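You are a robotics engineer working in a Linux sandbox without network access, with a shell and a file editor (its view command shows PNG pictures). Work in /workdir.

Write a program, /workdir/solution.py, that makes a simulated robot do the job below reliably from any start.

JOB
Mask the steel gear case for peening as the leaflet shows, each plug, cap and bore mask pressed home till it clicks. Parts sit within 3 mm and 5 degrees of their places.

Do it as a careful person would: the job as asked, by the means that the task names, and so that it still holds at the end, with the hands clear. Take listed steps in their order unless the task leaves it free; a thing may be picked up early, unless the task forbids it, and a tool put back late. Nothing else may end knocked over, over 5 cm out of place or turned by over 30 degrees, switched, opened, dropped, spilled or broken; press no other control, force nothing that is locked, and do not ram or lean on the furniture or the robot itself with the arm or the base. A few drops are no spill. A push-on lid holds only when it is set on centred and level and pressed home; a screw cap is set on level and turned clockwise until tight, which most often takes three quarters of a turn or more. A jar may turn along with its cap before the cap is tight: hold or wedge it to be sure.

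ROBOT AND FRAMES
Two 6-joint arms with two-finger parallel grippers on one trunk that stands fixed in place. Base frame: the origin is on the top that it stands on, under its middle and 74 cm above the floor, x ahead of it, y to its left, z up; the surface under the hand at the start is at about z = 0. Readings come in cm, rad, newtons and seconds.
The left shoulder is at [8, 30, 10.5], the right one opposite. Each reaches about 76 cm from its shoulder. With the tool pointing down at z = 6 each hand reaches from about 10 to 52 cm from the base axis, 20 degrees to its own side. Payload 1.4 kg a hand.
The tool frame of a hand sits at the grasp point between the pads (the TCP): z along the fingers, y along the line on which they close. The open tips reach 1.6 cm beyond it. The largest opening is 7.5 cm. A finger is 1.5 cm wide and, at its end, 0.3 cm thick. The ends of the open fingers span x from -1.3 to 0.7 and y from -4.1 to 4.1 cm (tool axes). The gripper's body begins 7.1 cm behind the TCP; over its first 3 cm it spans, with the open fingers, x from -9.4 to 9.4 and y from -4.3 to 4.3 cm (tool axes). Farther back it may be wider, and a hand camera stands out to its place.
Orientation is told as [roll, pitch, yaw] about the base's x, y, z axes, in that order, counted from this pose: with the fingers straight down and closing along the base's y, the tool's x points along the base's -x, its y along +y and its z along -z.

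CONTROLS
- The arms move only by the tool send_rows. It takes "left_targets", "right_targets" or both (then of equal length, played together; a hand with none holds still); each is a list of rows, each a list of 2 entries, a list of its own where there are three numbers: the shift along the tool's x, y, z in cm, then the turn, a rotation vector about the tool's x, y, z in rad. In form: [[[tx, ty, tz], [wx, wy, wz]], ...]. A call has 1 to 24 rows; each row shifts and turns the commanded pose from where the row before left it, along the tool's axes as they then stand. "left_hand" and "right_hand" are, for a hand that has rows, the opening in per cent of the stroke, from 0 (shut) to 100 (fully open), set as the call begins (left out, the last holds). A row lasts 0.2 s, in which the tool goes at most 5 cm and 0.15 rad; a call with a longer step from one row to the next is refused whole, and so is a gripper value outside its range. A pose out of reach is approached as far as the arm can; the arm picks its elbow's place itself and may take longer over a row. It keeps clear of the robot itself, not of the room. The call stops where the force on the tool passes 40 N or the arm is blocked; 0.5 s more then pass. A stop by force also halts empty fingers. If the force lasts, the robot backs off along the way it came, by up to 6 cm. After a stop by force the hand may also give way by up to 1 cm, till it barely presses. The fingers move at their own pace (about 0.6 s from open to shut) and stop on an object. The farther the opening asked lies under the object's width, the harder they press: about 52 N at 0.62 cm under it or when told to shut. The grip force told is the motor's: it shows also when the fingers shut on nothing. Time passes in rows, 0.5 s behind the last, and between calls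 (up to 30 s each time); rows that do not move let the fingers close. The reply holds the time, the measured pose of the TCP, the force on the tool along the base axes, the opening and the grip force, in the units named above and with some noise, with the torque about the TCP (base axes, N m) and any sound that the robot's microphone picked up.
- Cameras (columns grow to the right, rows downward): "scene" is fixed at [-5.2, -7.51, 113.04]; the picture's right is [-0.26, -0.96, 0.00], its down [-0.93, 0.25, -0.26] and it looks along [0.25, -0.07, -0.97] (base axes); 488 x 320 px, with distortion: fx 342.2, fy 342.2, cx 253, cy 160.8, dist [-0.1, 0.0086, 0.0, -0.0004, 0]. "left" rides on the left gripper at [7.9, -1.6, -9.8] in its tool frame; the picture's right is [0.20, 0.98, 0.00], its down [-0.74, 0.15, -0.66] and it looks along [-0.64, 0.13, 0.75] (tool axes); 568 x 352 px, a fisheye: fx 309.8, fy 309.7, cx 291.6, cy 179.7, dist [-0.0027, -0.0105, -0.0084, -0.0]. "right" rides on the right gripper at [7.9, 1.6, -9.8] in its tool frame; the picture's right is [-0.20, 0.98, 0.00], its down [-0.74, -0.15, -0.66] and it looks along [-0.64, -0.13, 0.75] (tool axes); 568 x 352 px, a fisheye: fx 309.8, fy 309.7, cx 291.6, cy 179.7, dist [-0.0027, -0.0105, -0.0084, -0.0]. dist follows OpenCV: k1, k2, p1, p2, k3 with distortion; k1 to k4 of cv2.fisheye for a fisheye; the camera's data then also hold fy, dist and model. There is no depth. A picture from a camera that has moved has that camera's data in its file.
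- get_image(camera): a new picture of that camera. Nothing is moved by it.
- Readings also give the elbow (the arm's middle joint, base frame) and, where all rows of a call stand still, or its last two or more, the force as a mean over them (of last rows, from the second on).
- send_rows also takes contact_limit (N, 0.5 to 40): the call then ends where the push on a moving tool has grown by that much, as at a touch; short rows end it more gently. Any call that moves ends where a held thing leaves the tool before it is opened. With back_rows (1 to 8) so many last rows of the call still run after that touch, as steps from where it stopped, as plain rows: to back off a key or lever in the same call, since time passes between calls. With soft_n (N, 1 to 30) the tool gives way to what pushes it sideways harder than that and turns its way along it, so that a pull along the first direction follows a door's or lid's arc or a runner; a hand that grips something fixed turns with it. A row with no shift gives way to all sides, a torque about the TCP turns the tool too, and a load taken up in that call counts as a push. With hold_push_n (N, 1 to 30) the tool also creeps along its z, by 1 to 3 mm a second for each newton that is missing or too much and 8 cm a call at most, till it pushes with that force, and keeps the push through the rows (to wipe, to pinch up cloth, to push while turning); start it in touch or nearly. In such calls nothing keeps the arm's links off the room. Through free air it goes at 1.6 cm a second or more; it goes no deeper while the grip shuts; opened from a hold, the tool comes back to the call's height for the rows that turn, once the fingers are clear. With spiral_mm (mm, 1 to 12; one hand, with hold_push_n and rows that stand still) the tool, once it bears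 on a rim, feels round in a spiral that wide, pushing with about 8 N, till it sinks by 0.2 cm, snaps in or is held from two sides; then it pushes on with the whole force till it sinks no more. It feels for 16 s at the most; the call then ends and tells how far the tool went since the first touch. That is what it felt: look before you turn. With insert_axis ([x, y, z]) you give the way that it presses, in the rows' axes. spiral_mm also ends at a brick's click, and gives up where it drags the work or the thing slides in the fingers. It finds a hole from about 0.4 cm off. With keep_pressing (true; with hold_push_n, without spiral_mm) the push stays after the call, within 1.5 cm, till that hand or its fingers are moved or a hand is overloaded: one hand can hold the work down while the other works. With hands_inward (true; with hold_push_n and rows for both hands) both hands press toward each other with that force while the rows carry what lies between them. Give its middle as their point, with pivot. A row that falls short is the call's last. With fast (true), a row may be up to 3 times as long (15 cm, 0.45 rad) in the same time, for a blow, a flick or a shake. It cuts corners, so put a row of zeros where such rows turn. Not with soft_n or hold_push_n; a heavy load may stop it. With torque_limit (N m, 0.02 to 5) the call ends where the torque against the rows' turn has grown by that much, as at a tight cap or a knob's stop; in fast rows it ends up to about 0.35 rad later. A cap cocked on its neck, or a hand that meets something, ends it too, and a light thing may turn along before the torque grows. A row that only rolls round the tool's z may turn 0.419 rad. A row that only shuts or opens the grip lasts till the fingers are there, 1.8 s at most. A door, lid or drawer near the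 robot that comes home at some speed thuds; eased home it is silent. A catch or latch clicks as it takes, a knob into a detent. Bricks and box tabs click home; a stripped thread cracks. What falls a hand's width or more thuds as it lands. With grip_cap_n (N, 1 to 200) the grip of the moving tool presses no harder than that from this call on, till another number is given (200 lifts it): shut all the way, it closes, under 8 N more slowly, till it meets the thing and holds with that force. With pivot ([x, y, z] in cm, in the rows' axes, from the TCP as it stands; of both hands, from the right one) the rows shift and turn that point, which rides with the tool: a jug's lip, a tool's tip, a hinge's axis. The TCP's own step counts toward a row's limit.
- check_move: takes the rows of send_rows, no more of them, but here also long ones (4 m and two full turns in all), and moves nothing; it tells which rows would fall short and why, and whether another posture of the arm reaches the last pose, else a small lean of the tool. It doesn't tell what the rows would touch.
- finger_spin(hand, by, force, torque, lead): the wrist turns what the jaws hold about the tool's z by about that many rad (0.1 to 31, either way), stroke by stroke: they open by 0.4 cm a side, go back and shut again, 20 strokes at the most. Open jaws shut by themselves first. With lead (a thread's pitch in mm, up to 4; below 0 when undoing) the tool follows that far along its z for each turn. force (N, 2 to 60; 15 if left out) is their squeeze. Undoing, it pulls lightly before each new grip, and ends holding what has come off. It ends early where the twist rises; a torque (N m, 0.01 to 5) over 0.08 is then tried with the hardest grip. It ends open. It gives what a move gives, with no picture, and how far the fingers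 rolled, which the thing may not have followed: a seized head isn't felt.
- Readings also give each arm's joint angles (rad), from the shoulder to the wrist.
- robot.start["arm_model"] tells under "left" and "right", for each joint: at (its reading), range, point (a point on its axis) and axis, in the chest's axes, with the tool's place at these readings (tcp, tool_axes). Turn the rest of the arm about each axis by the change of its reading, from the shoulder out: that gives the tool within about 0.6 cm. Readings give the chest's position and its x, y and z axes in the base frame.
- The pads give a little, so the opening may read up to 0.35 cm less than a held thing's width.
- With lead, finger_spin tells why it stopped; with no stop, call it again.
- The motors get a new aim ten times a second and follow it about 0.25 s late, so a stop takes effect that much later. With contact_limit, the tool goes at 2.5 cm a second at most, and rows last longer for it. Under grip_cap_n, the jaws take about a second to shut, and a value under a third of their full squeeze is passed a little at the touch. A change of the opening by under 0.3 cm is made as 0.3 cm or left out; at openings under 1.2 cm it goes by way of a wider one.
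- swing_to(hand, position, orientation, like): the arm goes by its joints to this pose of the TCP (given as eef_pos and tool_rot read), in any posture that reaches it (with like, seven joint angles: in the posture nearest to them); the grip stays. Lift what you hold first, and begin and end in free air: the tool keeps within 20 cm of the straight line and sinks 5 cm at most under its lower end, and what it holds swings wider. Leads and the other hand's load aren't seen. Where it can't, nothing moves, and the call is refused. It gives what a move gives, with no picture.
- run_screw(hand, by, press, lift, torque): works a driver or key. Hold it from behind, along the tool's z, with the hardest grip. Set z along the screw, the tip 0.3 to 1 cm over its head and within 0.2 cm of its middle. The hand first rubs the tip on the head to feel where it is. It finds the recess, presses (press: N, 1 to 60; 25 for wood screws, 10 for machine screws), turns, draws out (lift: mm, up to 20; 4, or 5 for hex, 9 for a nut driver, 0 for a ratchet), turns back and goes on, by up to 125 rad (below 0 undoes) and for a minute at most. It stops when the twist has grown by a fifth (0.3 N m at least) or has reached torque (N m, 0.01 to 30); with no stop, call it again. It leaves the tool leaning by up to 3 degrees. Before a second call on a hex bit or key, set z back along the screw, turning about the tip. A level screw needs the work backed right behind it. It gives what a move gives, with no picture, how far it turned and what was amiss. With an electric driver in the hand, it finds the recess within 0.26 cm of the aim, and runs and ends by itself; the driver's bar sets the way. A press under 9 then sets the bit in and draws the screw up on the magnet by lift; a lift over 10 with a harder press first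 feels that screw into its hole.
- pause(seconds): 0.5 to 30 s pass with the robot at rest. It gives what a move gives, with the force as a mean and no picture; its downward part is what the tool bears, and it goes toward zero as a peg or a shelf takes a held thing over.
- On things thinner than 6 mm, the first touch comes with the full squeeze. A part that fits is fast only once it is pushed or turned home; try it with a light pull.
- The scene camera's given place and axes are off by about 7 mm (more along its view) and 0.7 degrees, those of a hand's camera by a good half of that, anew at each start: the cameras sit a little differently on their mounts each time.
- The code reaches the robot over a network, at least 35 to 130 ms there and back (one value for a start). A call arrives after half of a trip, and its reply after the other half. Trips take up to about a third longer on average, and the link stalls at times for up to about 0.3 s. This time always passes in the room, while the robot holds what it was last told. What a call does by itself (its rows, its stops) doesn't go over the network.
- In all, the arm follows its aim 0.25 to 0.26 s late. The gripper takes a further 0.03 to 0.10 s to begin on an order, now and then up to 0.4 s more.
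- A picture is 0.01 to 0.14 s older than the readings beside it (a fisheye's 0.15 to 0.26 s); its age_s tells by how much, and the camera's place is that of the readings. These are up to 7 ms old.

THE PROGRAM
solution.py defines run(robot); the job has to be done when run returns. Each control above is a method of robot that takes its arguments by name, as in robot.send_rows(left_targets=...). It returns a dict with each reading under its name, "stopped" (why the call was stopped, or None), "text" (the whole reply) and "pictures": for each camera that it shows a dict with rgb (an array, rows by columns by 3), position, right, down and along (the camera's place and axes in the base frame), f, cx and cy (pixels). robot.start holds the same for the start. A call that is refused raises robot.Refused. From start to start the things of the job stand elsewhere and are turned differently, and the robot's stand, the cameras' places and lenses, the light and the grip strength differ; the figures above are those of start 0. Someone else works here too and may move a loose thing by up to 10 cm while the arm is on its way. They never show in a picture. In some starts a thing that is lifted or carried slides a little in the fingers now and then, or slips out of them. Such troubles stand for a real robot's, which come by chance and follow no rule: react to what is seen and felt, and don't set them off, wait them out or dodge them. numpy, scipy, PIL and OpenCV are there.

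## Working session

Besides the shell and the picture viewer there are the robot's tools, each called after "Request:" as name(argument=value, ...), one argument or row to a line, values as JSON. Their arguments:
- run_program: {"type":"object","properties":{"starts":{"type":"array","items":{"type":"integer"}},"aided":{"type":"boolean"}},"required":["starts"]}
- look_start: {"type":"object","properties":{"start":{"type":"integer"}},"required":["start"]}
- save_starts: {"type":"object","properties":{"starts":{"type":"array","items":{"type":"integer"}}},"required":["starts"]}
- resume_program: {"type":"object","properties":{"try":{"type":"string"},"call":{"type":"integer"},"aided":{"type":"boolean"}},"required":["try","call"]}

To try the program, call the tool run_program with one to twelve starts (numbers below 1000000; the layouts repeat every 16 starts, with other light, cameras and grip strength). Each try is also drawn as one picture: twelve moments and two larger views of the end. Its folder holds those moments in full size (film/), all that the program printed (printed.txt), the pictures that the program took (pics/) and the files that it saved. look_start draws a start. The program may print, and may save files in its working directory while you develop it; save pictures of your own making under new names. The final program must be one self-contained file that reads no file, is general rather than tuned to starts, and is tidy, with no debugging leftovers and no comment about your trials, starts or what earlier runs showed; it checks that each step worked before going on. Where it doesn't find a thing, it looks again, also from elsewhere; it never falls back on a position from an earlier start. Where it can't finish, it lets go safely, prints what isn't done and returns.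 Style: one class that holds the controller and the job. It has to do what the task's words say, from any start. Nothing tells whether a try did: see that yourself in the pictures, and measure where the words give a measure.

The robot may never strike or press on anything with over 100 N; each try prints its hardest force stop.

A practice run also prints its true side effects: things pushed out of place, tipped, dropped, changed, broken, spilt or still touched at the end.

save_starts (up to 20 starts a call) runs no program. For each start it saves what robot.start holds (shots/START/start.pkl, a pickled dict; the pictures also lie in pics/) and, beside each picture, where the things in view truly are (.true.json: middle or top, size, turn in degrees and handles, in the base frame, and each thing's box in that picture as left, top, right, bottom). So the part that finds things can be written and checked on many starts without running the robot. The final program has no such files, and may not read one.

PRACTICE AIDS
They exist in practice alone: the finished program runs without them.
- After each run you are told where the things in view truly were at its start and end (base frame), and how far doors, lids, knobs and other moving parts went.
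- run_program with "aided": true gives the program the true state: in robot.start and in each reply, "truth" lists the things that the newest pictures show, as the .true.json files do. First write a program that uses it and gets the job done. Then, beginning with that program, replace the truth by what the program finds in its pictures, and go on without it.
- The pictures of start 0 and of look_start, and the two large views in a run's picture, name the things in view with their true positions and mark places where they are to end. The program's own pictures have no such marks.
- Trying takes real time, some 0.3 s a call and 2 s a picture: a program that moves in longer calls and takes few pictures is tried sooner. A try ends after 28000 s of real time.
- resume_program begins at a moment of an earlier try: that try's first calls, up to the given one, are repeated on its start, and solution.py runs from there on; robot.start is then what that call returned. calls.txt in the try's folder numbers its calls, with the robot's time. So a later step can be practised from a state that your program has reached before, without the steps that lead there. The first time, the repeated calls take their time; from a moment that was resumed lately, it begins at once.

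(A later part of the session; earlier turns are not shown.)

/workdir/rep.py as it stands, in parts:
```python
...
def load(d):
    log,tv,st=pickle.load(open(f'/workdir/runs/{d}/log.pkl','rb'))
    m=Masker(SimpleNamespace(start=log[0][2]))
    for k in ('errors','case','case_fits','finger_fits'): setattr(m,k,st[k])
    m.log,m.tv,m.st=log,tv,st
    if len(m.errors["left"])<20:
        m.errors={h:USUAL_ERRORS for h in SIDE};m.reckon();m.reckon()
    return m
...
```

```bash
cd /workdir && for s in 35 37 44; do echo == $s; grep -B7 -A4 'passed its limit' runs/018_start$s/notes.txt | cut -c1-165; done; echo; grep -h 'reply' runs/018*/notes.txt | sed -E 's/^ *reply [0-9]+ //; s/[-0-9.]+/#/g' | cut -c1-150 | sort | uniq -c | sort -rn | head -14
```

```text
== 35
   trim 2 0.284 -> 0.007
   case 1534 right share 0.77 hits 146 off [-0.04 -0.02 -0.06  0.   -0.15 -0.16]
   track 1534 white 0.03 share 0.89 hits 32 sq 0.97 moved [-0.01 -0.04  0.01] turn 1 mid [ 29.22 -14.79   5.58] tilt 1
   held foot [0.12 0.   2.09] axis [-0.13 -0.01 -0.99]
   mouth 1534 foot-mouth [-0.08  0.08  0.64] way 0.035 tilt [-0.11 -1.18]
   lower 2.24 foot-mouth [-0.04  0.04 -0.94] F [-2.9, -1.6, 2.7]
   dipped True [-0.04  0.04 -0.94] F [-2.9, -1.6, 2.7] 1.44
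   reply 1542 send_rows stopped in row 2 (right hand): the force on the tool passed its limit at 40 N (the readings are from after the stop); the commanded pose is n
   pressed True calls 7 [ 0.01  0.09 -1.33] F None [0.7, 0.3, 5.5] 1.4
   track 1547 white 0.15 share 0.80 hits 48 sq 1.00 moved [ 0.    0.11 -0.14] turn 1 mid [ 29.16 -14.72   3.76] tilt 1
   seated True 15 18
end 2003.2 2345.4847037792206
== 37
   trim 2 0.243 -> 0.016
   case 1337 right share 0.80 hits 146 off [ 0.04  0.02 -0.06  0.13 -0.32 -0.02]
   track 1337 white 0.03 share 0.92 hits 35 sq 1.00 moved [-0.01 -0.05  0.  ] turn 0 mid [ 30.39 -13.76   5.61] tilt 1
   held foot [-0.08 -0.02  1.86] axis [-0.05 -0.   -1.  ]
   mouth 1337 foot-mouth [-0.13  0.03  0.65] way 0.039 tilt [ 0.33 -0.17]
   lower 2.25 foot-mouth [-0.04  0.04 -0.71] F [-2.2, -2.3, 3.4]
   dipped True [-0.04  0.04 -0.71] F [-2.2, -2.3, 3.4] 1.55
   reply 1345 send_rows stopped in row 2 (right hand): the force on the tool passed its limit at 41 N (the readings are from after the stop); the commanded pose is n
   pressed False calls 7 [ 0.04  0.12 -1.01] F None [0.5, -0.9, 5.6] 1.5
   lower -1.76 foot-mouth [-0.22  0.24  0.38] F [1.0, 0.2, -1.0]
   trim 3 0.206 -> 0.012
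   case 1353 right share 0.83 hits 148 off [ 0.03  0.05 -0.04  0.13 -0.17  0.07]
--
   trim 3 0.056 -> 0.038
   case 1358 right share 0.80 hits 145 off [ 0.02  0.06 -0.05  0.09 -0.18 -0.03]
   track 1358 white 0.03 share 0.89 hits 33 sq 1.00 moved [ 0.01 -0.06  0.02] turn 0 mid [ 30.33 -13.67   5.63] tilt 2
   held foot [-0.1  -0.03  1.85] axis [-0.05 -0.01 -1.  ]
   mouth 1358 foot-mouth [-0.12  0.09  0.66] way 0.027 tilt [ 1.89 -1.16]
   lower 2.26 foot-mouth [-0.04  0.02 -1.02] F [-3.7, -2.5, 5.1]
   dipped True [-0.04  0.02 -1.02] F [-3.7, -2.5, 5.1] 1.55
   reply 1366 send_rows stopped in row 2 (right hand): the force on the tool passed its limit at 41 N (the readings are from after the stop); the commanded pose is n
   pressed True calls 7 [ 0.03  0.06 -1.17] F None [-0.4, -1.5, 3.5] 1.5
   track 1371 white 0.15 share 0.77 hits 47 sq 1.00 moved [ 0.04  0.08 -0.15] turn 2 mid [ 30.28 -13.73   3.75] tilt 2
   seated True 15 18
end 1786.0 2148.910181760788
== 44
   track 1669 white 0.15 share 0.66 hits 40 sq 0.97 moved [ 0.   -0.01 -0.06] turn 12 mid [ 35.28 -31.81   5.76] tilt 10
   track 1669 white 0.15 share 0.60 hits 34 sq 0.97 moved [ 0.04 -0.04  0.06] turn 13 mid [ 35.33 -31.83   5.68] tilt 32
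   track 1669 white 0.15 share 0.66 hits 41 sq 0.97 moved [-0.07 -0.02 -0.25] turn 4 mid [ 35.25 -31.82   5.77] tilt 11
   held foot [1.01 0.03 1.89] axis [-0.5   0.05 -0.86]
   mouth 1669 foot-mouth [-0.17 -0.01  0.8 ] way 0.098 tilt [ 1.97 -0.18]
   lower 2.40 foot-mouth [-0.67 -0.06 -0.39] F [-1.8, -0.1, 6.5]
   dipped True [-0.89 -0.02 -0.68] F [-2.5, 1.8, 4.6] 1.45
   reply 1676 send_rows stopped in row 2 (right hand): the force on the tool passed its limit at 42 N (the readings are from after the stop); the commanded pose is n
   pressed False calls 5 [-1.92 -0.04 -2.26] F None [-2.1, -0.3, 3.4] 1.38
   lower -3.01 foot-mouth [-2.45 -0.48  0.81] F [1.0, -0.6, -1.5]
   trim 0 0.033 -> 0.033
   case 1683 right share 0.74 hits 87 off [ 0.01 -0.04 -0.02 -0.19 -0.19 -0.05]
--
   track 1683 white 0.15 share 0.55 hits 33 sq 0.97 moved [-0.01 -0.05 -0.04] turn 5 mid [ 35.29 -31.99   5.83] tilt 4
   track 1683 white 0.15 share 0.45 hits 25 sq 0.97 moved [ 0.05 -0.05  0.14] turn 4 mid [ 35.36 -31.97   5.81] tilt 15
   track 1683 white 0.15 share 0.58 hits 31 sq 0.97 moved [-0.03 -0.06 -0.11] turn 5 mid [ 35.32 -31.99   5.96] tilt 21
   held foot [ 1.06 -0.01  1.91] axis [-0.5   0.08 -0.86]
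   mouth 1683 foot-mouth [-0.12 -0.19  0.8 ] way 0.098 tilt [1.32 2.13]
   lower 2.40 foot-mouth [-0.56 -0.1  -0.6 ] F [0.8, 0.4, 3.4]
   dipped True [-0.55 -0.09 -0.64] F [1.1, -0.5, 3.9] 1.45
   reply 1688 send_rows stopped in row 5 (right hand): the force on the tool passed its limit at 40 N (the readings are from after the stop); the commanded pose is n
   pressed False calls 3 [-1.95 -0.15 -2.19] F [-4.36, -0.09, 19.34] [-0.9, 0.4, -0.1] 1.4
   lower -2.99 foot-mouth [-2.49 -0.54  0.78] F [1.0, 0.4, -1.2]
!! the white cap does not go into its seat
[1691 t=2275 real=2496] back_off

    124 send_rows None ['heard: snap']
     14 send_rows stopped in row # (right hand): the force on the tool changed by as much as was asked; the commanded pose now lies on the row's line, as far 
      5 send_rows stopped in row # (right hand): the force on the tool passed its limit at # N (the readings are from after the stop); the commanded pose is n
      2 swing_to stopped (right hand): the force on the tool passed its limit at # N (the readings are from after the stop); the commanded pose is now the mea
      1 send_rows None ["right hand out of reach, approached as far as the arm can: row # (row #: the arm would meet the robot's body; short by # cm and # rad
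```

```bash
cd /workdir && cat > t44.py <<'E'
import re,glob,pickle,collections,sys,numpy as np
C=collections.defaultdict(list)
for f in sorted(glob.glob(f'runs/{sys.argv[1]}*/notes.txt')):
    kind=None;n=0;log=None
    for l in open(f):
        if '] fetch' in l: kind=l.split()[-1]
        m=re.match(r' +mouth (\d+)',l)
        if m: n=int(m[1])
        if 'pressed' in l:
            c=int(l.split()[3]);C[kind].append(c*(1 if 'True' in l else -1))
            if kind=='white':
                log=log or pickle.load(open(f.replace('notes.txt','log.pkl'),'rb'))[0]
                i=n
                while 'hold_push_n' not in log[i][1] and i<n+8: i+=1
                h=[k for k in log[i][1] if 'targets' in k]
                if not h: continue
                h=h[0].split('_')[0]
                print(f[9:16],h,'at',np.round(log[i][2][h+'_eef_pos']),[('%.0f'%log[j][2][h+'_ft_force'][2],'%.2f'%log[j][2][h+'_eef_pos'][2],(log[j][2].get('heard') or '')[:4]) for j in range(i-1,i+c-1)])
for k in C: print(k,sorted(collections.Counter(C[k]).items()))
E
python3 t44.py 018 | tr -d "'" | cut -c1-230
```

```text
start33 left at [34. -8.  5.] [(4, 5.25, ), (11, 5.01, snap)]
start33 right at [ 37. -31.   5.] [(5, 4.70, ), (17, 4.52, snap)]
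start35 right at [ 35. -38.   6.] [(2, 5.86, ), (16, 5.56, ), (25, 5.37, ), (29, 5.12, ), (32, 4.89, snap)]
start35 right at [ 30. -14.   5.] [(1, 5.28, ), (18, 4.92, ), (27, 4.75, ), (31, 4.33, ), (33, 4.29, ), (36, 4.23, ), (6, 4.93, snap)]
start36 right at [ 37. -33.   5.] [(2, 4.86, ), (15, 4.65, snap)]
start36 right at [35. -9.  5.] [(3, 5.58, ), (14, 5.32, ), (26, 5.19, ), (28, 4.73, ), (29, 4.61, snap)]
start37 right at [ 35. -37.   5.] [(5, 4.96, ), (16, 4.79, snap)]
start37 right at [ 30. -14.   5.] [(3, 5.24, ), (15, 4.95, ), (26, 4.79, ), (30, 4.38, ), (33, 4.35, ), (36, 4.30, ), (6, 4.98, )]
start37 right at [ 30. -14.   5.] [(5, 4.95, ), (16, 4.82, ), (27, 4.67, ), (31, 4.31, ), (34, 4.27, ), (36, 4.23, ), (4, 4.80, snap)]
start39 right at [ 35. -38.   5.] [(4, 5.22, ), (16, 4.95, snap)]
start39 right at [ 30. -14.   5.] [(5, 5.13, ), (18, 4.95, snap)]
start41 right at [ 35. -38.   5.] [(4, 4.73, ), (18, 4.53, snap)]
start41 right at [ 31. -14.   5.] [(3, 5.12, ), (16, 4.96, ), (26, 4.76, ), (30, 4.42, ), (33, 4.36, ), (36, 4.31, ), (37, 4.20, snap)]
start44 right at [ 36. -32.   4.] [(5, 5.14, ), (9, 4.11, ), (22, 3.09, ), (32, 3.00, ), (3, 3.49, )]
start44 right at [ 35. -33.   5.] [(3, 5.24, ), (18, 5.12, ), (-0, 3.64, )]
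start44 right at [ 34. -33.   5.] [(4, 5.59, ), (18, 5.39, snap)]
start44 left at [ 30. -10.   5.] [(-0, 5.41, ), (11, 5.08, snap)]
green [(2, 6), (3, 1)]
orange [(2, 5), (3, 2)]
red [(1, 2), (2, 31)]
yellow [(1, 1), (2, 24), (3, 1)]
blue [(2, 19), (3, 6), (4, 2), (8, 1)]
white [(-7, 1), (-5, 1), (-3, 1), (2, 9), (5, 2), (7, 3)]
```

```bash
cd /workdir && cat > t45.py <<'E'
import re,glob,sys
for f in sorted(glob.glob(f'runs/{sys.argv[1]}*/notes.txt')):
    kind=None
    for l in open(f):
        if '] fetch' in l: kind=l.split()[-1]
        if 'held foot' in l: g=l.strip()
        if '   shut' in l: sh=l.strip()
        if 'dipped' in l: d=l.strip()
        if 'pressed' in l and (kind=='white' or (kind=='blue' and int(l.split()[3])>2)): print(f[9:16],kind,l.split()[1],l.split()[3],g[5:],'|',sh[5:],'|',d[11:35],l.split()[-1])
E
python3 t45.py 018; python3 t45.py 016 | grep white | head -12
```

```text
start33 blue True 8 foot [0.92 0.02 2.54] axis [-0.38 -0.01 -0.92] | left 1.12 13.9 [0.4 0.  2.9] |  [ 0.09  0.06 -0.87] F [ 1.2
start33 blue True 3 foot [0.41 0.01 2.9 ] axis [-0.18 -0.01 -0.98] | right 1.22 11.0 [0.52 0.   2.86] |  [-0.04 -0.09 -1.19] F [ 1.18
start33 white True 2 foot [0.23 0.04 1.94] axis [-0.19 -0.   -0.98] | left 1.18 9.9 [0.29 0.   1.95] |  [-0.11  0.07 -1.23] F [ 1.48
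start33 white True 2 foot [ 0.12 -0.02  2.1 ] axis [-0.21  0.   -0.98] | right 1.1 9.7 [0.11 0.   2.09] |  [-0.17  0.01 -1.21] F [ 1.39
start35 blue True 3 foot [ 0.41 -0.01  2.94] axis [-0.2   0.01 -0.98] | right 1.21 12.6 [0.4  0.   2.91] |  [ 0.14 -0.01 -1.36] F [ 1.17
start35 blue True 4 foot [ 0.45 -0.03  3.27] axis [-0.1   0.02 -0.99] | right 1.25 10.8 [0.49 0.   3.02] |  [-0.09 -0.04 -1.1 ] F [ 1.17
start35 white True 5 foot [0.13 0.01 2.62] axis [-0.01 -0.01 -1.  ] | right 1.33 11.1 [ 0.44 -0.    2.52] |  [ 0.13 -0.03 -0.82] F [ 1.44
start35 white True 7 foot [0.12 0.   2.09] axis [-0.13 -0.01 -0.99] | right 1.17 8.2 [0.23 0.   1.97] |  [-0.04  0.04 -0.94] F [ 1.4
start36 white True 2 foot [ 0.19 -0.03  1.98] axis [-0.19 -0.   -0.98] | right 1.2 8.5 [ 0.22 -0.    1.97] |  [ 0.01  0.02 -1.02] F [ 1.47
start36 white True 5 foot [ 0.12 -0.05  2.38] axis [-0.08  0.   -1.  ] | right 1.12 9.0 [ 0.21 -0.    2.25] |  [ 0.03 -0.05 -0.8 ] F [ 1.4
start37 blue True 4 foot [ 0.36 -0.03  2.94] axis [-0.16 -0.   -0.99] | right 1.21 10.0 [ 0.45 -0.    2.82] |  [-0.04  0.04 -1.17] F [ 1.22
start37 white True 2 foot [ 0.28 -0.02  2.01] axis [-0.21  0.   -0.98] | right 1.1 10.4 [0.35 0.   2.04] |  [ 0.01  0.01 -1.02] F [ 1.39
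start37 white False 7 foot [-0.08 -0.02  1.86] axis [-0.05 -0.   -1.  ] | right 1.22 8.2 [0.14 0.   1.82] |  [-0.04  0.04 -0.71] F [ 1.5
start37 white True 7 foot [-0.1  -0.03  1.85] axis [-0.05 -0.01 -1.  ] | right 1.22 8.2 [0.14 0.   1.82] |  [-0.04  0.02 -1.02] F [ 1.5
start39 blue True 3 foot [0.32 0.01 3.01] axis [-0.22  0.   -0.97] | right 1.22 8.8 [0.34 0.   3.04] |  [ 0.12  0.01 -1.21] F [ 1.18
start39 white True 2 foot [ 0.33 -0.01  1.99] axis [-0.21  0.   -0.98] | right 1.02 13.8 [ 0.4  -0.    2.03] |  [ 0.08 -0.06 -1.04] F [ 1.41
start39 white True 2 foot [ 0.19 -0.01  1.97] axis [-0.2  -0.   -0.98] | right 1.22 8.4 [0.25 0.   1.97] |  [ 0.04  0.02 -1.11] F [ 1.5
start41 blue True 3 foot [0.36 0.01 2.89] axis [-0.16  0.01 -0.99] | right 1.23 8.2 [0.42 0.   2.85] |  [ 0.1   0.02 -1.27] F [ 1.18
start41 white True 2 foot [ 0.23 -0.01  1.82] axis [-0.21  0.   -0.98] | right 1.06 11.7 [0.27 0.   1.84] |  [ 0.   -0.06 -1.12] F [ 1.4
start41 white True 7 foot [0.09 0.   1.84] axis [-0.01  0.01 -1.  ] | right 1.15 7.6 [0.16 0.   1.77] |  [ 0.1   0.04 -0.76] F [ 1.43
start44 blue True 3 foot [0.13 0.   2.92] axis [-0.17  0.01 -0.99] | right 1.2 9.8 [0.53 0.   2.95] |  [-0.02 -0.   -1.28] F [ 1.25
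start44 blue True 3 foot [ 0.43 -0.03  2.95] axis [-0.16  0.02 -0.99] | right 1.3 14.2 [0.5  0.   2.82] |  [-0.04 -0.05 -1.24] F [ 1.2
start44 white False 5 foot [1.01 0.03 1.89] axis [-0.5   0.05 -0.86] | right 1.12 11.5 [0.22 0.   1.87] |  [-0.89 -0.02 -0.68] F [ 1.38
start44 white False 3 foot [ 1.06 -0.01  1.91] axis [-0.5   0.08 -0.86] | right 1.12 11.5 [0.22 0.   1.87] |  [-0.55 -0.09 -0.64] F [ 1.4
start44 white True 2 foot [ 0.39 -0.01  2.57] axis [-0.21 -0.   -0.98] | right 1.43 9.3 [0.32 0.   2.51] |  [ 0.09  0.07 -0.93] F [ 1.4
start44 white True 2 foot [0.66 0.04 1.92] axis [-0.17  0.01 -0.99] | left 1.2 8.0 [0.15 0.   1.99] |  [-0.04  0.07 -0.97] F [ 1.4
start22 white True 3 foot [ 0.31 -0.01  2.61] axis [-0.02  0.03 -1.  ] | right 1.5 11.5 [0.44 0.   2.56] |  [ 0.21  0.04 -0.99] F [ 1.39
start26 white False 7 foot [-0.2   0.12  2.21] axis [-0.01 -0.14 -0.99] | left 1.16 9.8 [0.06 0.   1.99] |  [-0.18  0.06 -0.53] F [ 1.49
start26 white False 7 foot [-0.22  0.13  2.2 ] axis [-0.01 -0.14 -0.99] | left 1.16 9.8 [0.06 0.   1.99] |  [-0.12  0.08 -0.57] F [ 1.49
start26 white False 7 foot [-0.3   0.1   2.14] axis [-0.01 -0.16 -0.99] | left 1.16 9.8 [0.06 0.   1.99] |  [ 0.05  0.01 -0.79] F [ 1.49
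start26 white False 7 foot [-0.31  0.09  2.13] axis [-0.01 -0.15 -0.99] | left 1.16 9.8 [0.06 0.   1.99] |  [ 0.05 -0.03 -0.83] F [ 1.49
start26 white False 7 foot [-0.32  0.08  2.13] axis [-0.01 -0.16 -0.99] | left 1.16 9.8 [0.06 0.   1.99] |  [-0.01  0.05 -0.81] F [ 1.49
start26 white False 7 foot [-0.31  0.05  2.12] axis [-0.01 -0.16 -0.99] | left 1.16 9.8 [0.06 0.   1.99] |  [ 0.04  0.06 -0.8 ] F [ 1.49
start26 white False 7 foot [-0.34  0.04  2.11] axis [-0.01 -0.15 -0.99] | left 1.16 9.8 [0.06 0.   1.99] |  [-0.01  0.04 -0.84] F [ 1.49
start26 white False 7 foot [-0.4   0.11  2.16] axis [ 0.02 -0.17 -0.98] | left 1.16 9.8 [0.06 0.   1.99] |  [-0.    0.03 -0.97] F [ 1.49
start26 white False 7 foot [-0.41  0.1   2.16] axis [ 0.02 -0.17 -0.98] | left 1.16 9.8 [0.06 0.   1.99] |  [-0.01  0.06 -0.78] F [ 1.49
start26 white False 7 foot [-0.42  0.1   2.16] axis [ 0.03 -0.17 -0.98] | left 1.16 9.8 [0.06 0.   1.99] |  [-0.01 -0.01 -0.87] F [ 1.45
start26 white False 7 foot [-0.44  0.09  2.15] axis [ 0.03 -0.17 -0.99] | left 1.16 9.8 [0.06 0.   1.99] |  [ 0.01  0.02 -0.79] F [ 1.45
```

```bash
cd /workdir && for s in 37 41 44; do echo == $s; awk '/\] fetch white/{c++} c>=1' runs/018_start$s/notes.txt | grep -E '^\[|track|held foot|shut|felt|dipped|pressed' | awk -v s=$s '/fit (right|left)/{k++} (s==44?k==1:k==2)' | head -$([ $s = 44 ] && echo 34 || echo 14) | cut -c1-135; done
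```

```text
== 37
[1323 t=1696 real=2059] fit right
   track 1326 white 0.03 share 0.70 hits 19 sq 0.83 moved [ 0.06 -0.04  0.06] turn 0 mid [ 30.25 -13.63   7.31] tilt 0
   track 1326 white 0.15 share 0.82 hits 23 sq 0.83 moved [ 0.06 -0.02  0.03] turn 8 mid [ 30.25 -13.62   7.28] tilt 8
   track 1326 white 0.15 share 0.82 hits 23 sq 0.83 moved [ 0.12 -0.01  0.14] turn 4 mid [ 30.14 -13.61   7.34] tilt 13
   track 1326 white 0.15 share 0.77 hits 20 sq 0.83 moved [ 0.01 -0.01 -0.05] turn 4 mid [ 30.37 -13.6    7.2 ] tilt 13
   held foot [ 0.07 -0.04  1.77] axis [-0.2   0.   -0.98]
   track 1332 white 0.03 share 0.51 hits 26 sq 1.00 moved [0.06 0.11 0.05] turn 0 mid [ 30.4  -13.67   5.81] tilt 2
   track 1332 white 0.15 share 0.81 hits 35 sq 1.00 moved [ 0.1   0.03 -0.01] turn 9 mid [ 30.44 -13.75   5.76] tilt 11
   track 1332 white 0.15 share 0.71 hits 35 sq 1.00 moved [0.18 0.05 0.1 ] turn 4 mid [ 30.36 -13.74   5.81] tilt 15
   track 1332 white 0.15 share 0.65 hits 33 sq 1.00 moved [-0.06  0.13  0.01] turn 2 mid [ 30.46 -13.65   5.77] tilt 14
   held foot [-0.09  0.04  1.87] axis [-0.04 -0.01 -1.  ]
   track 1337 white 0.03 share 0.92 hits 35 sq 1.00 moved [-0.01 -0.05  0.  ] turn 0 mid [ 30.39 -13.76   5.61] tilt 1
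   held foot [-0.08 -0.02  1.86] axis [-0.05 -0.   -1.  ]
   dipped True [-0.04  0.04 -0.71] F [-2.2, -2.3, 3.4] 1.55
== 41
[1467 t=1872 real=2210] fit right
   track 1470 white 0.03 share 0.64 hits 21 sq 0.79 moved [-0.02  0.06 -0.03] turn 0 mid [ 30.93 -14.54   7.32] tilt 0
   track 1470 white 0.15 share 0.81 hits 21 sq 0.79 moved [-0.09  0.03  0.04] turn 1 mid [ 30.86 -14.57   7.39] tilt 1
   track 1470 white 0.15 share 0.60 hits 25 sq 0.79 moved [0.05 0.05 0.12] turn 16 mid [ 30.83 -14.55   7.41] tilt 1
   track 1470 white 0.15 share 0.73 hits 19 sq 0.79 moved [-0.19  0.03 -0.03] turn 11 mid [ 30.95 -14.58   7.31] tilt 7
   held foot [0.26 0.03 1.71] axis [-0.23 -0.   -0.97]
   track 1475 white 0.03 share 0.40 hits 14 sq 0.98 moved [ 0.    0.03 -0.02] turn 0 mid [ 31.08 -14.8    5.7 ] tilt 2
   track 1475 white 0.15 share 0.94 hits 33 sq 0.98 moved [ 0.01 -0.01 -0.1 ] turn 13 mid [ 31.09 -14.83   5.61] tilt 14
   track 1475 white 0.15 share 0.91 hits 40 sq 0.98 moved [0.11 0.02 0.05] turn 3 mid [ 31.02 -14.81   5.67] tilt 16
   track 1475 white 0.15 share 0.74 hits 26 sq 0.98 moved [-0.03  0.04 -0.23] turn 2 mid [ 31.25 -14.79   5.53] tilt 14
   held foot [0.08 0.02 1.84] axis [-0.01  0.   -1.  ]
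   track 1480 white 0.03 share 0.94 hits 31 sq 0.98 moved [-0.   -0.01  0.  ] turn 0 mid [ 31.08 -14.77   5.68] tilt 1
   held foot [0.09 0.   1.84] axis [-0.01  0.01 -1.  ]
   dipped True [ 0.1   0.04 -0.76] F [-0.9, -1.2, 3.5] 1.46
== 44
[1550 t=1962 real=2174] fit right
   track 1553 white 0.03 share 0.48 hits 11 sq 0.77 moved [0.17 0.02 0.18] turn 0 mid [ 35.75 -31.89   7.42] tilt 0
   track 1553 white 0.15 share 0.86 hits 18 sq 0.77 moved [0.46 0.13 0.72] turn 9 mid [ 36.04 -31.79   7.95] tilt 10
   track 1553 white 0.15 share 0.89 hits 42 sq 0.77 moved [-0.28 -0.06 -0.43] turn 3 mid [ 35.17 -32.03   6.74] tilt 15
   track 1553 white 0.15 share 0.80 hits 16 sq 0.77 moved [0.42 0.1  0.63] turn 7 mid [ 36.14 -31.76   7.88] tilt 10
   held foot [0.51 0.02 2.28] axis [ 0.05  0.02 -1.  ]
   track 1558 white 0.03 share 0.81 hits 46 sq 0.97 moved [-0.01  0.02 -0.01] turn 1 mid [ 35.33 -31.72   5.63] tilt 2
   track 1558 white 0.15 share 0.83 hits 45 sq 0.97 moved [ 0.03  0.02 -0.06] turn 1 mid [ 35.37 -31.72   5.57] tilt 1
   track 1558 white 0.15 share 0.62 hits 34 sq 0.97 moved [-0.08  0.02 -0.13] turn 3 mid [ 35.24 -31.71   5.34] tilt 21
   track 1558 white 0.15 share 0.76 hits 39 sq 0.97 moved [ 0.01  0.02 -0.06] turn 1 mid [ 35.41 -31.69   5.73] tilt 17
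   held foot [0.51 0.02 2.29] axis [ 0.05  0.04 -1.  ]
   track 1561 white 0.03 share 0.81 hits 46 sq 0.97 moved [-0.01  0.02 -0.01] turn 1 mid [ 35.26 -31.78   5.65] tilt 2
   track 1561 white 0.15 share 0.81 hits 44 sq 0.97 moved [ 0.03  0.02 -0.06] turn 2 mid [ 35.29 -31.78   5.6 ] tilt 2
   track 1561 white 0.15 share 0.56 hits 31 sq 0.97 moved [-0.14 -0.02 -0.15] turn 7 mid [ 35.1  -31.83   5.33] tilt 26
   track 1561 white 0.15 share 0.84 hits 46 sq 0.97 moved [-0.05 -0.01 -0.19] turn 16 mid [ 35.28 -31.78   5.62] tilt 2
   held foot [0.51 0.03 2.29] axis [ 0.05  0.04 -1.  ]
   dipped False [ 0.14  0.04 -0.29] F [0.7, 0.0, 6.3] 1.45
   track 1565 white 0.03 share 0.93 hits 50 sq 0.97 moved [0.03 0.03 0.01] turn 2 mid [ 35.03 -31.79   4.68] tilt 2
   held foot [0.46 0.02 2.27] axis [ 0.07  0.05 -1.  ]
   felt [ 0.08  0.02 -0.23]
   track 1575 white 0.03 share 0.76 hits 45 sq 0.97 moved [-0.    0.02 -0.01] turn 1 mid [ 35.36 -31.83   6.65] tilt 4
   track 1575 white 0.15 share 0.87 hits 48 sq 0.97 moved [ 0.04  0.02 -0.09] turn 2 mid [ 35.4  -31.83   6.57] tilt 5
   track 1575 white 0.15 share 0.63 hits 37 sq 0.97 moved [-0.09 -0.01 -0.04] turn 7 mid [ 35.2  -31.89   6.41] tilt 27
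   track 1575 white 0.15 share 0.71 hits 41 sq 0.97 moved [-0.02  0.01 -0.12] turn 2 mid [ 35.47 -31.79   6.72] tilt 13
   held foot [0.57 0.04 2.07] axis [ 0.08  0.07 -0.99]
   track 1581 white 0.03 share 0.80 hits 47 sq 0.97 moved [-0.    0.02 -0.01] turn 1 mid [ 35.27 -31.89   5.59] tilt 1
   track 1581 white 0.15 share 0.84 hits 47 sq 0.97 moved [ 0.03  0.03 -0.09] turn 1 mid [ 35.3  -31.88   5.52] tilt 1
   track 1581 white 0.15 share 0.40 hits 25 sq 0.97 moved [-0.43 -0.15 -0.26] turn 3 mid [ 34.75 -32.08   5.14] tilt 14
   track 1581 white 0.15 share 0.68 hits 39 sq 0.97 moved [-0.06  0.01 -0.17] turn 8 mid [ 35.35 -31.86   5.6 ] tilt 9
   held foot [0.58 0.04 2.06] axis [ 0.08  0.06 -1.  ]
   track 1586 white 0.03 share 0.84 hits 47 sq 0.97 moved [ 0.    0.02 -0.01] turn 2 mid [ 35.19 -31.91   5.6 ] tilt 1
   track 1586 white 0.15 share 0.86 hits 48 sq 0.97 moved [ 0.04  0.03 -0.08] turn 2 mid [ 35.22 -31.9    5.54] tilt 2
   track 1586 white 0.15 share 0.49 hits 31 sq 0.97 moved [-0.38 -0.15 -0.22] turn 4 mid [ 34.72 -32.1    5.19] tilt 13
   track 1586 white 0.15 share 0.72 hits 41 sq 0.97 moved [-0.01  0.02 -0.18] turn 4 mid [ 35.31 -31.87   5.6 ] tilt 13
```

```bash
cd /workdir && ls && wc -l src/*.py && cat build.sh && cat src/a_geom.py src/b_things.py
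```

```text
aik.py
an2.py
ba.py
ba2.py
ba3.py
ba4.py
base_exp.py
build.sh
cal1.py
cal2.py
cam.py
casefit.py
cm.py
cm2.py
cmdlog.py
col.py
core.py
dat.py
dev_tail.py
dims.py
dips.py
e1.py
e2.py
e3.py
e4.py
e5.py
e6.py
e7.py
ed.py
exp_tail.py
findcase.py
fing.py
fing2.py
hard.py
hard2.py
hard3.py
kin.py
mk.sh
mock.py
mont.py
pics
plt.py
pr.py
pr2.py
prof.py
q.py
rep.py
runs
sag.py
seq.py
shots
solution.py
src
src_v1
src_v2
src_v3
src_v4
st.py
start0
sz.py
t1.py
t2.py
t3.py
t4.py
t40.py
t41.py
t42.py
t43.py
t44.py
t45.py
t5.py
t6.py
t7.py
t8.py
t_cm.py
t_gap.py
t_map.py
t_map2.py
t_map3.py
tmp
tv.py
w1.py
w2.py
x1.py
x2.py
x3.py
x4.py
x5.py
z1.py
z2.py
z3.py
   164 src/a_geom.py
   110 src/b_things.py
   384 src/c_vision.py
   150 src/d_plan.py
  1149 src/e_job.py
  1957 total
#!/bin/bash
# build.sh final | dev [extra.py]
cd /workdir
cat src/a_geom.py src/b_things.py src/c_vision.py src/d_plan.py src/e_job.py > core.py
if [ "$1" = final ]; then cp core.py solution.py; else
python3 - "$2" <<'P'
import sys
t=open('dev_tail.py').read()
if sys.argv[1]: t=t.replace('#EXTRA',open(sys.argv[1]).read())
open('solution.py','w').write(open('core.py').read()+t)
P
fi
python3 -m pyflakes core.py 2>/dev/null; python3 -c "import core"
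"""Masks the steel gear case for peening, in the order of the leaflet.

Lengths are in cm, angles in rad. A pose is a 4 x 4 matrix. A part's own frame has its
origin in the middle of the end that goes in first, and its z axis toward its head.
"""
from itertools import product
from types import SimpleNamespace

import cv2
import numpy as np
from scipy.ndimage import map_coordinates
from scipy.optimize import least_squares
from scipy.spatial import cKDTree
from scipy.spatial.transform import Rotation

# ---------------------------------------------------------------- the robot

SIDE = {"left": 1, "right": -1}
OTHER = {"left": "right", "right": "left"}
DOWN = np.diag([-1.0, 1.0, -1.0])
UP = np.array([0.0, 0.0, 1.0])
STROKE, PAD_GIVE = 7.5, 0.11
JOINT_LOW = np.array([-2.4, -1.53, 0.5, -1.53, -1.53, -2.05])
JOINT_HIGH = np.array([2.4, 2.05, 3.0, 1.53, 1.53, 2.05])
JOINT_FRICTION = np.array([4.0, 9.0, 6.0, 3.5, 4.5, 4.0]) / 1000
# The fingers in the tool's frame: z of the tips, x of the straight edge and of the middle of the tips.
TIP, EDGE, MIDDLE = 1.5, 0.68, 0.12
# Along a finger: z, the x of its slanting edge, its thickness.
FINGER = np.array([[-7.1, -9.4, 2.0], [-5.2, -9.4, 2.0], [-4.3, -7.1, 2.0], [-3.0, -5.0, 1.5],
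                   [-1.2, -2.9, 0.76], [0.0, -1.8, 0.55], [TIP, -0.42, 0.27]])
# The outline of a finger as its hand's camera sees it: x, way out from the pad, z.
FINGER_OUTLINE = np.array([[-3.93, 0.173, -2.311], [-1.797, 0.019, 0.0], [-0.406, 0.003, 1.5], [0.632, 0.007, 1.492],
                           [0.683, 0.268, 1.518], [0.678, 0.755, -1.217], [0.68, 2.003, -4.209]])


def turn(vector):
    return Rotation.from_rotvec(vector).as_matrix()


def unit(vector):
    vector = np.asarray(vector, float)
    return vector / (np.linalg.norm(vector, axis=-1, keepdims=True) + 1e-12)


def pose(position=(0, 0, 0), axes=np.eye(3)):
    position, axes = np.asarray(position, float), np.asarray(axes, float)
    result = np.zeros(np.broadcast_shapes(position.shape[:-1], axes.shape[:-2]) + (4, 4))
    result[..., :3, :3], result[..., :3, 3], result[..., 3, 3] = axes, position, 1
    return result


def axes_from(z, x):
    """Right-handed axes with this z and with x as near as can be to the one given."""
    z = unit(z)
    y = unit(np.cross(z, x))
    return np.stack(np.broadcast_arrays(np.cross(y, z), y, z), -1)


def nudge(step):
    return pose(step[..., :3], turn(step[..., 3:]))


def step_between(start, end):
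    """The shift and turn, in the axes of start, that lead from start to end."""
    change = np.linalg.inv(start) @ end
    return np.concatenate([change[..., :3, 3], Rotation.from_matrix(change[..., :3, :3]).as_rotvec()], -1)


def shifted(start, shift):
    return pose(shift) @ start


def adjoint(frame):
    """Takes a small shift and turn from the axes of this frame to those that it is given in."""
    axes = frame[:3, :3]
    return np.block([[axes, np.cross(frame[:3, 3], axes.T).T], [np.zeros((3, 3)), axes]])


def carry(frame, points):
    return np.asarray(points, float) @ np.swapaxes(frame[..., :3, :3], -1, -2) + frame[..., None, :3, 3]


def arm_shape(side, joints):
    """The tool's pose, and the places of shoulder, elbow and wrist, at these joint angles."""
    swing, shoulder, elbow, pitch, sway, roll = np.moveaxis(joints, -1, 0)
    zero = np.zeros_like(swing)
    out = np.stack([np.cos(swing), np.sin(swing), zero], -1)
    across = np.stack([-np.sin(swing), np.cos(swing), zero], -1)

    def link(angle):
        return out * np.sin(angle)[..., None] + UP * np.cos(angle)[..., None]

    total = shoulder + elbow + pitch
    at_shoulder = np.array([6.0, 30.0 * side, 10.49]) + 2 * out
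    at_elbow = at_shoulder + 26.4 * link(shoulder)
    at_wrist = at_elbow + 25.224 * link(shoulder + elbow - 0.2402)
    z = link(total) * np.cos(sway)[..., None] + across * np.sin(sway)[..., None]
    plain = link(total + np.pi / 2)
    x = plain * np.cos(roll)[..., None] + np.cross(z, plain) * np.sin(roll)[..., None]
    tcp = at_wrist + 7.4 * link(total) + 16.63 * z + 4.4 * x
    return pose(tcp, np.stack([x, np.cross(z, x), z], -1)), at_shoulder, at_elbow, at_wrist


def joints_for(side, tool):
    """The joint angles for a tool pose; out of reach, the elbow's angle comes out below zero."""
    x, z = tool[..., :3, 0], tool[..., :3, 2]
    hub = tool[..., :3, 3] - 16.63 * z - 4.4 * x - [6.0, 30.0 * side, 10.49]
    swing = np.arctan2(hub[..., 1], hub[..., 0])
    cos, sin = np.cos(swing), np.sin(swing)
    lean = np.arctan2(z[..., 0] * cos + z[..., 1] * sin, -z[..., 2])
    out = np.hypot(hub[..., 0], hub[..., 1]) - 2 - 7.4 * np.sin(lean)
    high = hub[..., 2] + 7.4 * np.cos(lean)
    fold = (out ** 2 + high ** 2 - 26.4 ** 2 - 25.224 ** 2) / (2 * 26.4 * 25.224)
    bend = np.arccos(np.clip(fold, -1, 1))
    shoulder = np.arctan2(out, high) - np.arctan2(25.224 * np.sin(bend), 26.4 + 25.224 * np.cos(bend))
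    elbow = np.where(fold > 1, 1 - fold, bend + 0.2402)
    sway = np.arcsin(np.clip(z[..., 1] * cos - z[..., 0] * sin, -1, 1))
    plain = -np.stack([np.cos(lean) * cos, np.cos(lean) * sin, np.sin(lean)], -1)
    roll = np.arctan2((np.cross(plain, x) * z).sum(-1), (plain * x).sum(-1))
    return np.stack([swing, shoulder, elbow, np.pi - lean - shoulder - elbow, sway, roll], -1)


def joint_error(side, joints, errors):
    """By how much the joints truly stand beyond their readings: offsets, and sag under the hand's weight."""
    tool, shoulder, elbow, wrist = arm_shape(side, joints)
    weight = tool[..., :3, 3] - 8 * tool[..., :3, 2] - 4 * tool[..., :3, 0]
    out = np.stack([np.cos(joints[..., 0]), np.sin(joints[..., 0]), 0 * joints[..., 0]], -1)
    levers = [((weight - joint) * out).sum(-1) for joint in (shoulder, elbow, wrist)]
    levers.append(-8.6 * np.sin(joints[..., 4]))
    result = errors[..., :6] + 0 * joints
    result[..., 1:5] += errors[..., 6:10] * np.stack(levers, -1) / 30
    return result


def arm_foot(side, errors):
    """What takes a pose of the arm as it is drawn to the true one, as its foot is a little shifted and tilted."""
    foot = pose([6.0, 30.0 * side, 0.0])
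    return foot @ nudge(np.r_[0, errors[16:], 0]) @ np.linalg.inv(foot)


def finger_points(gap):
    """Points over the two fingers in the tool's frame, one array for each finger."""
    points = []
    for z in (TIP, 0.8, 0.0, -1.2, -2.2, -3.2, -4.3, -5.2):
        back, thickness = (np.interp(z, FINGER[:, 0], FINGER[:, k]) for k in (1, 2))
        for x in np.linspace(back, EDGE, 3 + int((EDGE - back) / 2.5)):
            points += [[x, gap / 2, z], [x, gap / 2 + np.interp(x, [back, EDGE], [min(thickness, 0.9), thickness]), z]]
    return np.array(points), np.array(points) * [1, -1, 1]


def hand_points(gap):
    """Points over the fingers, and with some margin round the gripper's body, camera and wrist."""
    body = list(product((-10, -6, -2, 2, 6, 10.3), (-4.9, 0, 4.9), (-6.6, -11)))
    wrist = list(product((-9, 0), (-4.5, 4.5), (-15, -20))) + list(product((10.5,), (-4, 4), (-14,)))
    return np.vstack(finger_points(gap) + (body, wrist))


def in_fingers(points, gap, margin):
    """Whether points, given in the tool's frame, lie in a finger or within the margin of one."""
    x, out, z = points[..., 0], np.abs(points[..., 1]) - gap / 2, points[..., 2]
    return ((z < TIP + margin) & (x < EDGE + margin) & (x > np.interp(z, FINGER[:, 0], FINGER[:, 1]) - margin)
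            & (out > -margin) & (out < np.interp(z, FINGER[:, 0], FINGER[:, 2]) + margin))


# ---------------------------------------------------------------- the case and the parts

BOSS_TOP = 3.0
PLATE = (8.4, 13.6, 1.5)
# By the kind of part that goes there: radius of the boss, radius and height of its hole or pin.
BOSSES = {"green": (3.89, 2.94, 3.0), "orange": (3.09, 2.14, 3.0), "red": (1.04, 0.34, 3.0),
          "yellow": (1.34, 0.64, 3.0), "blue": (1.1, 0.3, 5.0), "white": (1.0, 0.4, 4.1)}
HALF_OF_SEATS = [("blue", 6.4, 11.0), ("red", 6.4, 6.6), ("red", 6.4, 2.2), ("yellow", 6.4, -2.2),
                 ("red", 6.4, -6.6), ("blue", 6.4, -11.0), ("white", 2.1, -11.6), ("yellow", 2.1, 11.6)]
SEATS = [("green", 0.0, 4.5), ("orange", 0.0, -5.4)] + [
    (kind, sign * x, sign * y) for kind, x, y in HALF_OF_SEATS for sign in (1, -1)]
ORDER = ("green", "orange", "red", "yellow", "blue", "white")
NAMES = {"green": "large bore mask", "orange": "small bore mask", "red": "red plug", "yellow": "yellow plug",
         "blue": "blue cap", "white": "white cap"}


def stopper(tip, shank, flange, handle, length):
    return [[(0, tip), (0.32, shank), (1.0, shank)], [(1.0, flange), (1.2, flange)],
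            [(1.2, handle), (length - 0.1, handle), (length, handle - 0.1)]]


def part_type(shape, lying, give, take):
    """A kind of part, as a stack of round pieces, each given by (height, radius) along its profile.

    lying: the angle of its axis to the vertical when it lies on its side. give: how much of it the hand covers
    that passes it on. take: how much of its head the hand covers that fits it.
    """
    profile = np.vstack(shape)
    return SimpleNamespace(shape=shape, profile=profile, length=profile[-1, 0], radius=profile[:, 1].max(),
                           head=shape[-1][0][1], foot=shape[0][1][1], is_cap=len(shape) == 1,
                           lying=lying and np.radians(lying), give=give, take=take)


PARTS = {
    "green": part_type(stopper(2.8, 2.9, 3.5, 1.1, 3.4), None, None, 1.6),
    "orange": part_type(stopper(2.0, 2.1, 2.7, 1.1, 3.4), None, None, 1.6),
    "red": part_type(stopper(0.23, 0.32, 0.8, 0.6, 2.8), 97, 0.76, 1.3),
    "yellow": part_type(stopper(0.52, 0.6, 1.1, 0.745, 2.8), 103, 0.76, 1.3),
    "blue": part_type([[(0, 0.68), (2.47, 0.68), (2.6, 0.55)]], 90, 0.95, 1.15),
    "white": part_type([[(0, 0.8), (1.64, 0.8), (1.8, 0.64)]], 90, 0.65, 0.75),
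}


def along(place, height):
    """The point at this height on a part's axis."""
    return place[..., :3, 3] + place[..., :3, 2] * height


def middle(place, kind):
    return along(place, PARTS[kind].length / 2)


def underside(place, kind):
    """The z of a part's lowest point."""
    rise = place[..., 2, 2, None]
    heights, radii = PARTS[kind].profile.T
    return place[..., 2, 3] + (heights * rise - radii * np.sqrt(np.maximum(1 - rise ** 2, 0))).min(-1)


def tilted(place, kind, tilt):
    """A part's pose when it is tipped about its middle till its axis has this angle to the vertical."""
    axis = place[:3, 2]
    across = unit(np.cross(UP, axis + [1e-6, 0, 0]))
    axes = turn(across * (tilt - np.arccos(np.clip(axis[2], -1, 1)))) @ place[:3, :3]
    return pose(middle(place, kind) - axes[:, 2] * PARTS[kind].length / 2, axes)


def part_points(kind):
    return np.vstack([ring(8) * radius + UP * height for height, radius in PARTS[kind].profile])


def seat_place(case, index):
    """The pose of a part that is home in this seat."""
    kind, x, y = SEATS[index]
    return case @ pose([x, y, BOSS_TOP if PARTS[kind].is_cap else BOSS_TOP - 1.0])


def ring(count):
    angle = np.arange(count) * 2 * np.pi / count
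    return np.stack([np.cos(angle), np.sin(angle), 0 * angle], -1)


def case_edges(filled=()):
    """Points on the sharp edges of the case, with the way each edge runs, less those that parts cover."""
    points, ways = [], []
    for index, (kind, x, y) in enumerate(SEATS):
        outer, inner, top = BOSSES[kind]
        for radius, height in [(outer, BOSS_TOP)] + ([] if index in filled else [(inner, top)]):
            circle = ring(int(10 + 12 * radius))
            points.append(circle * radius + [x, y, height])
            ways.append(np.cross(UP, circle))
    for sign, axis in product((1, -1), (0, 1)):
        run = np.arange(2.4 - PLATE[1 - axis], PLATE[1 - axis] - 2.3, 0.7)
        way = np.eye(3)[1 - axis]
        points.append(run[:, None] * way + np.eye(3)[axis] * sign * PLATE[axis] + UP * PLATE[2])
        ways.append(np.tile(way, (len(run), 1)))
    return np.vstack(points), np.vstack(ways)


def finger_edges(gap):
    """Points on the outline of both fingers in the tool's frame, running clockwise as the camera sees them."""
    points, ways = [], []
    for start, end, count in zip(FINGER_OUTLINE, FINGER_OUTLINE[1:], (12, 10, 6, 2, 12, 12)):
        share = (np.arange(count) + 0.5) / count * 0.84 + 0.08
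        points.append(start + share[:, None] * (end - start) + [0, gap / 2, 0])
        ways.append(np.tile(unit(end - start), (count, 1)))
    points, ways = np.vstack(points), np.vstack(ways)
    return np.vstack([points, points * [1, -1, 1]]), np.vstack([ways, ways * [-1, 1, -1]])
```

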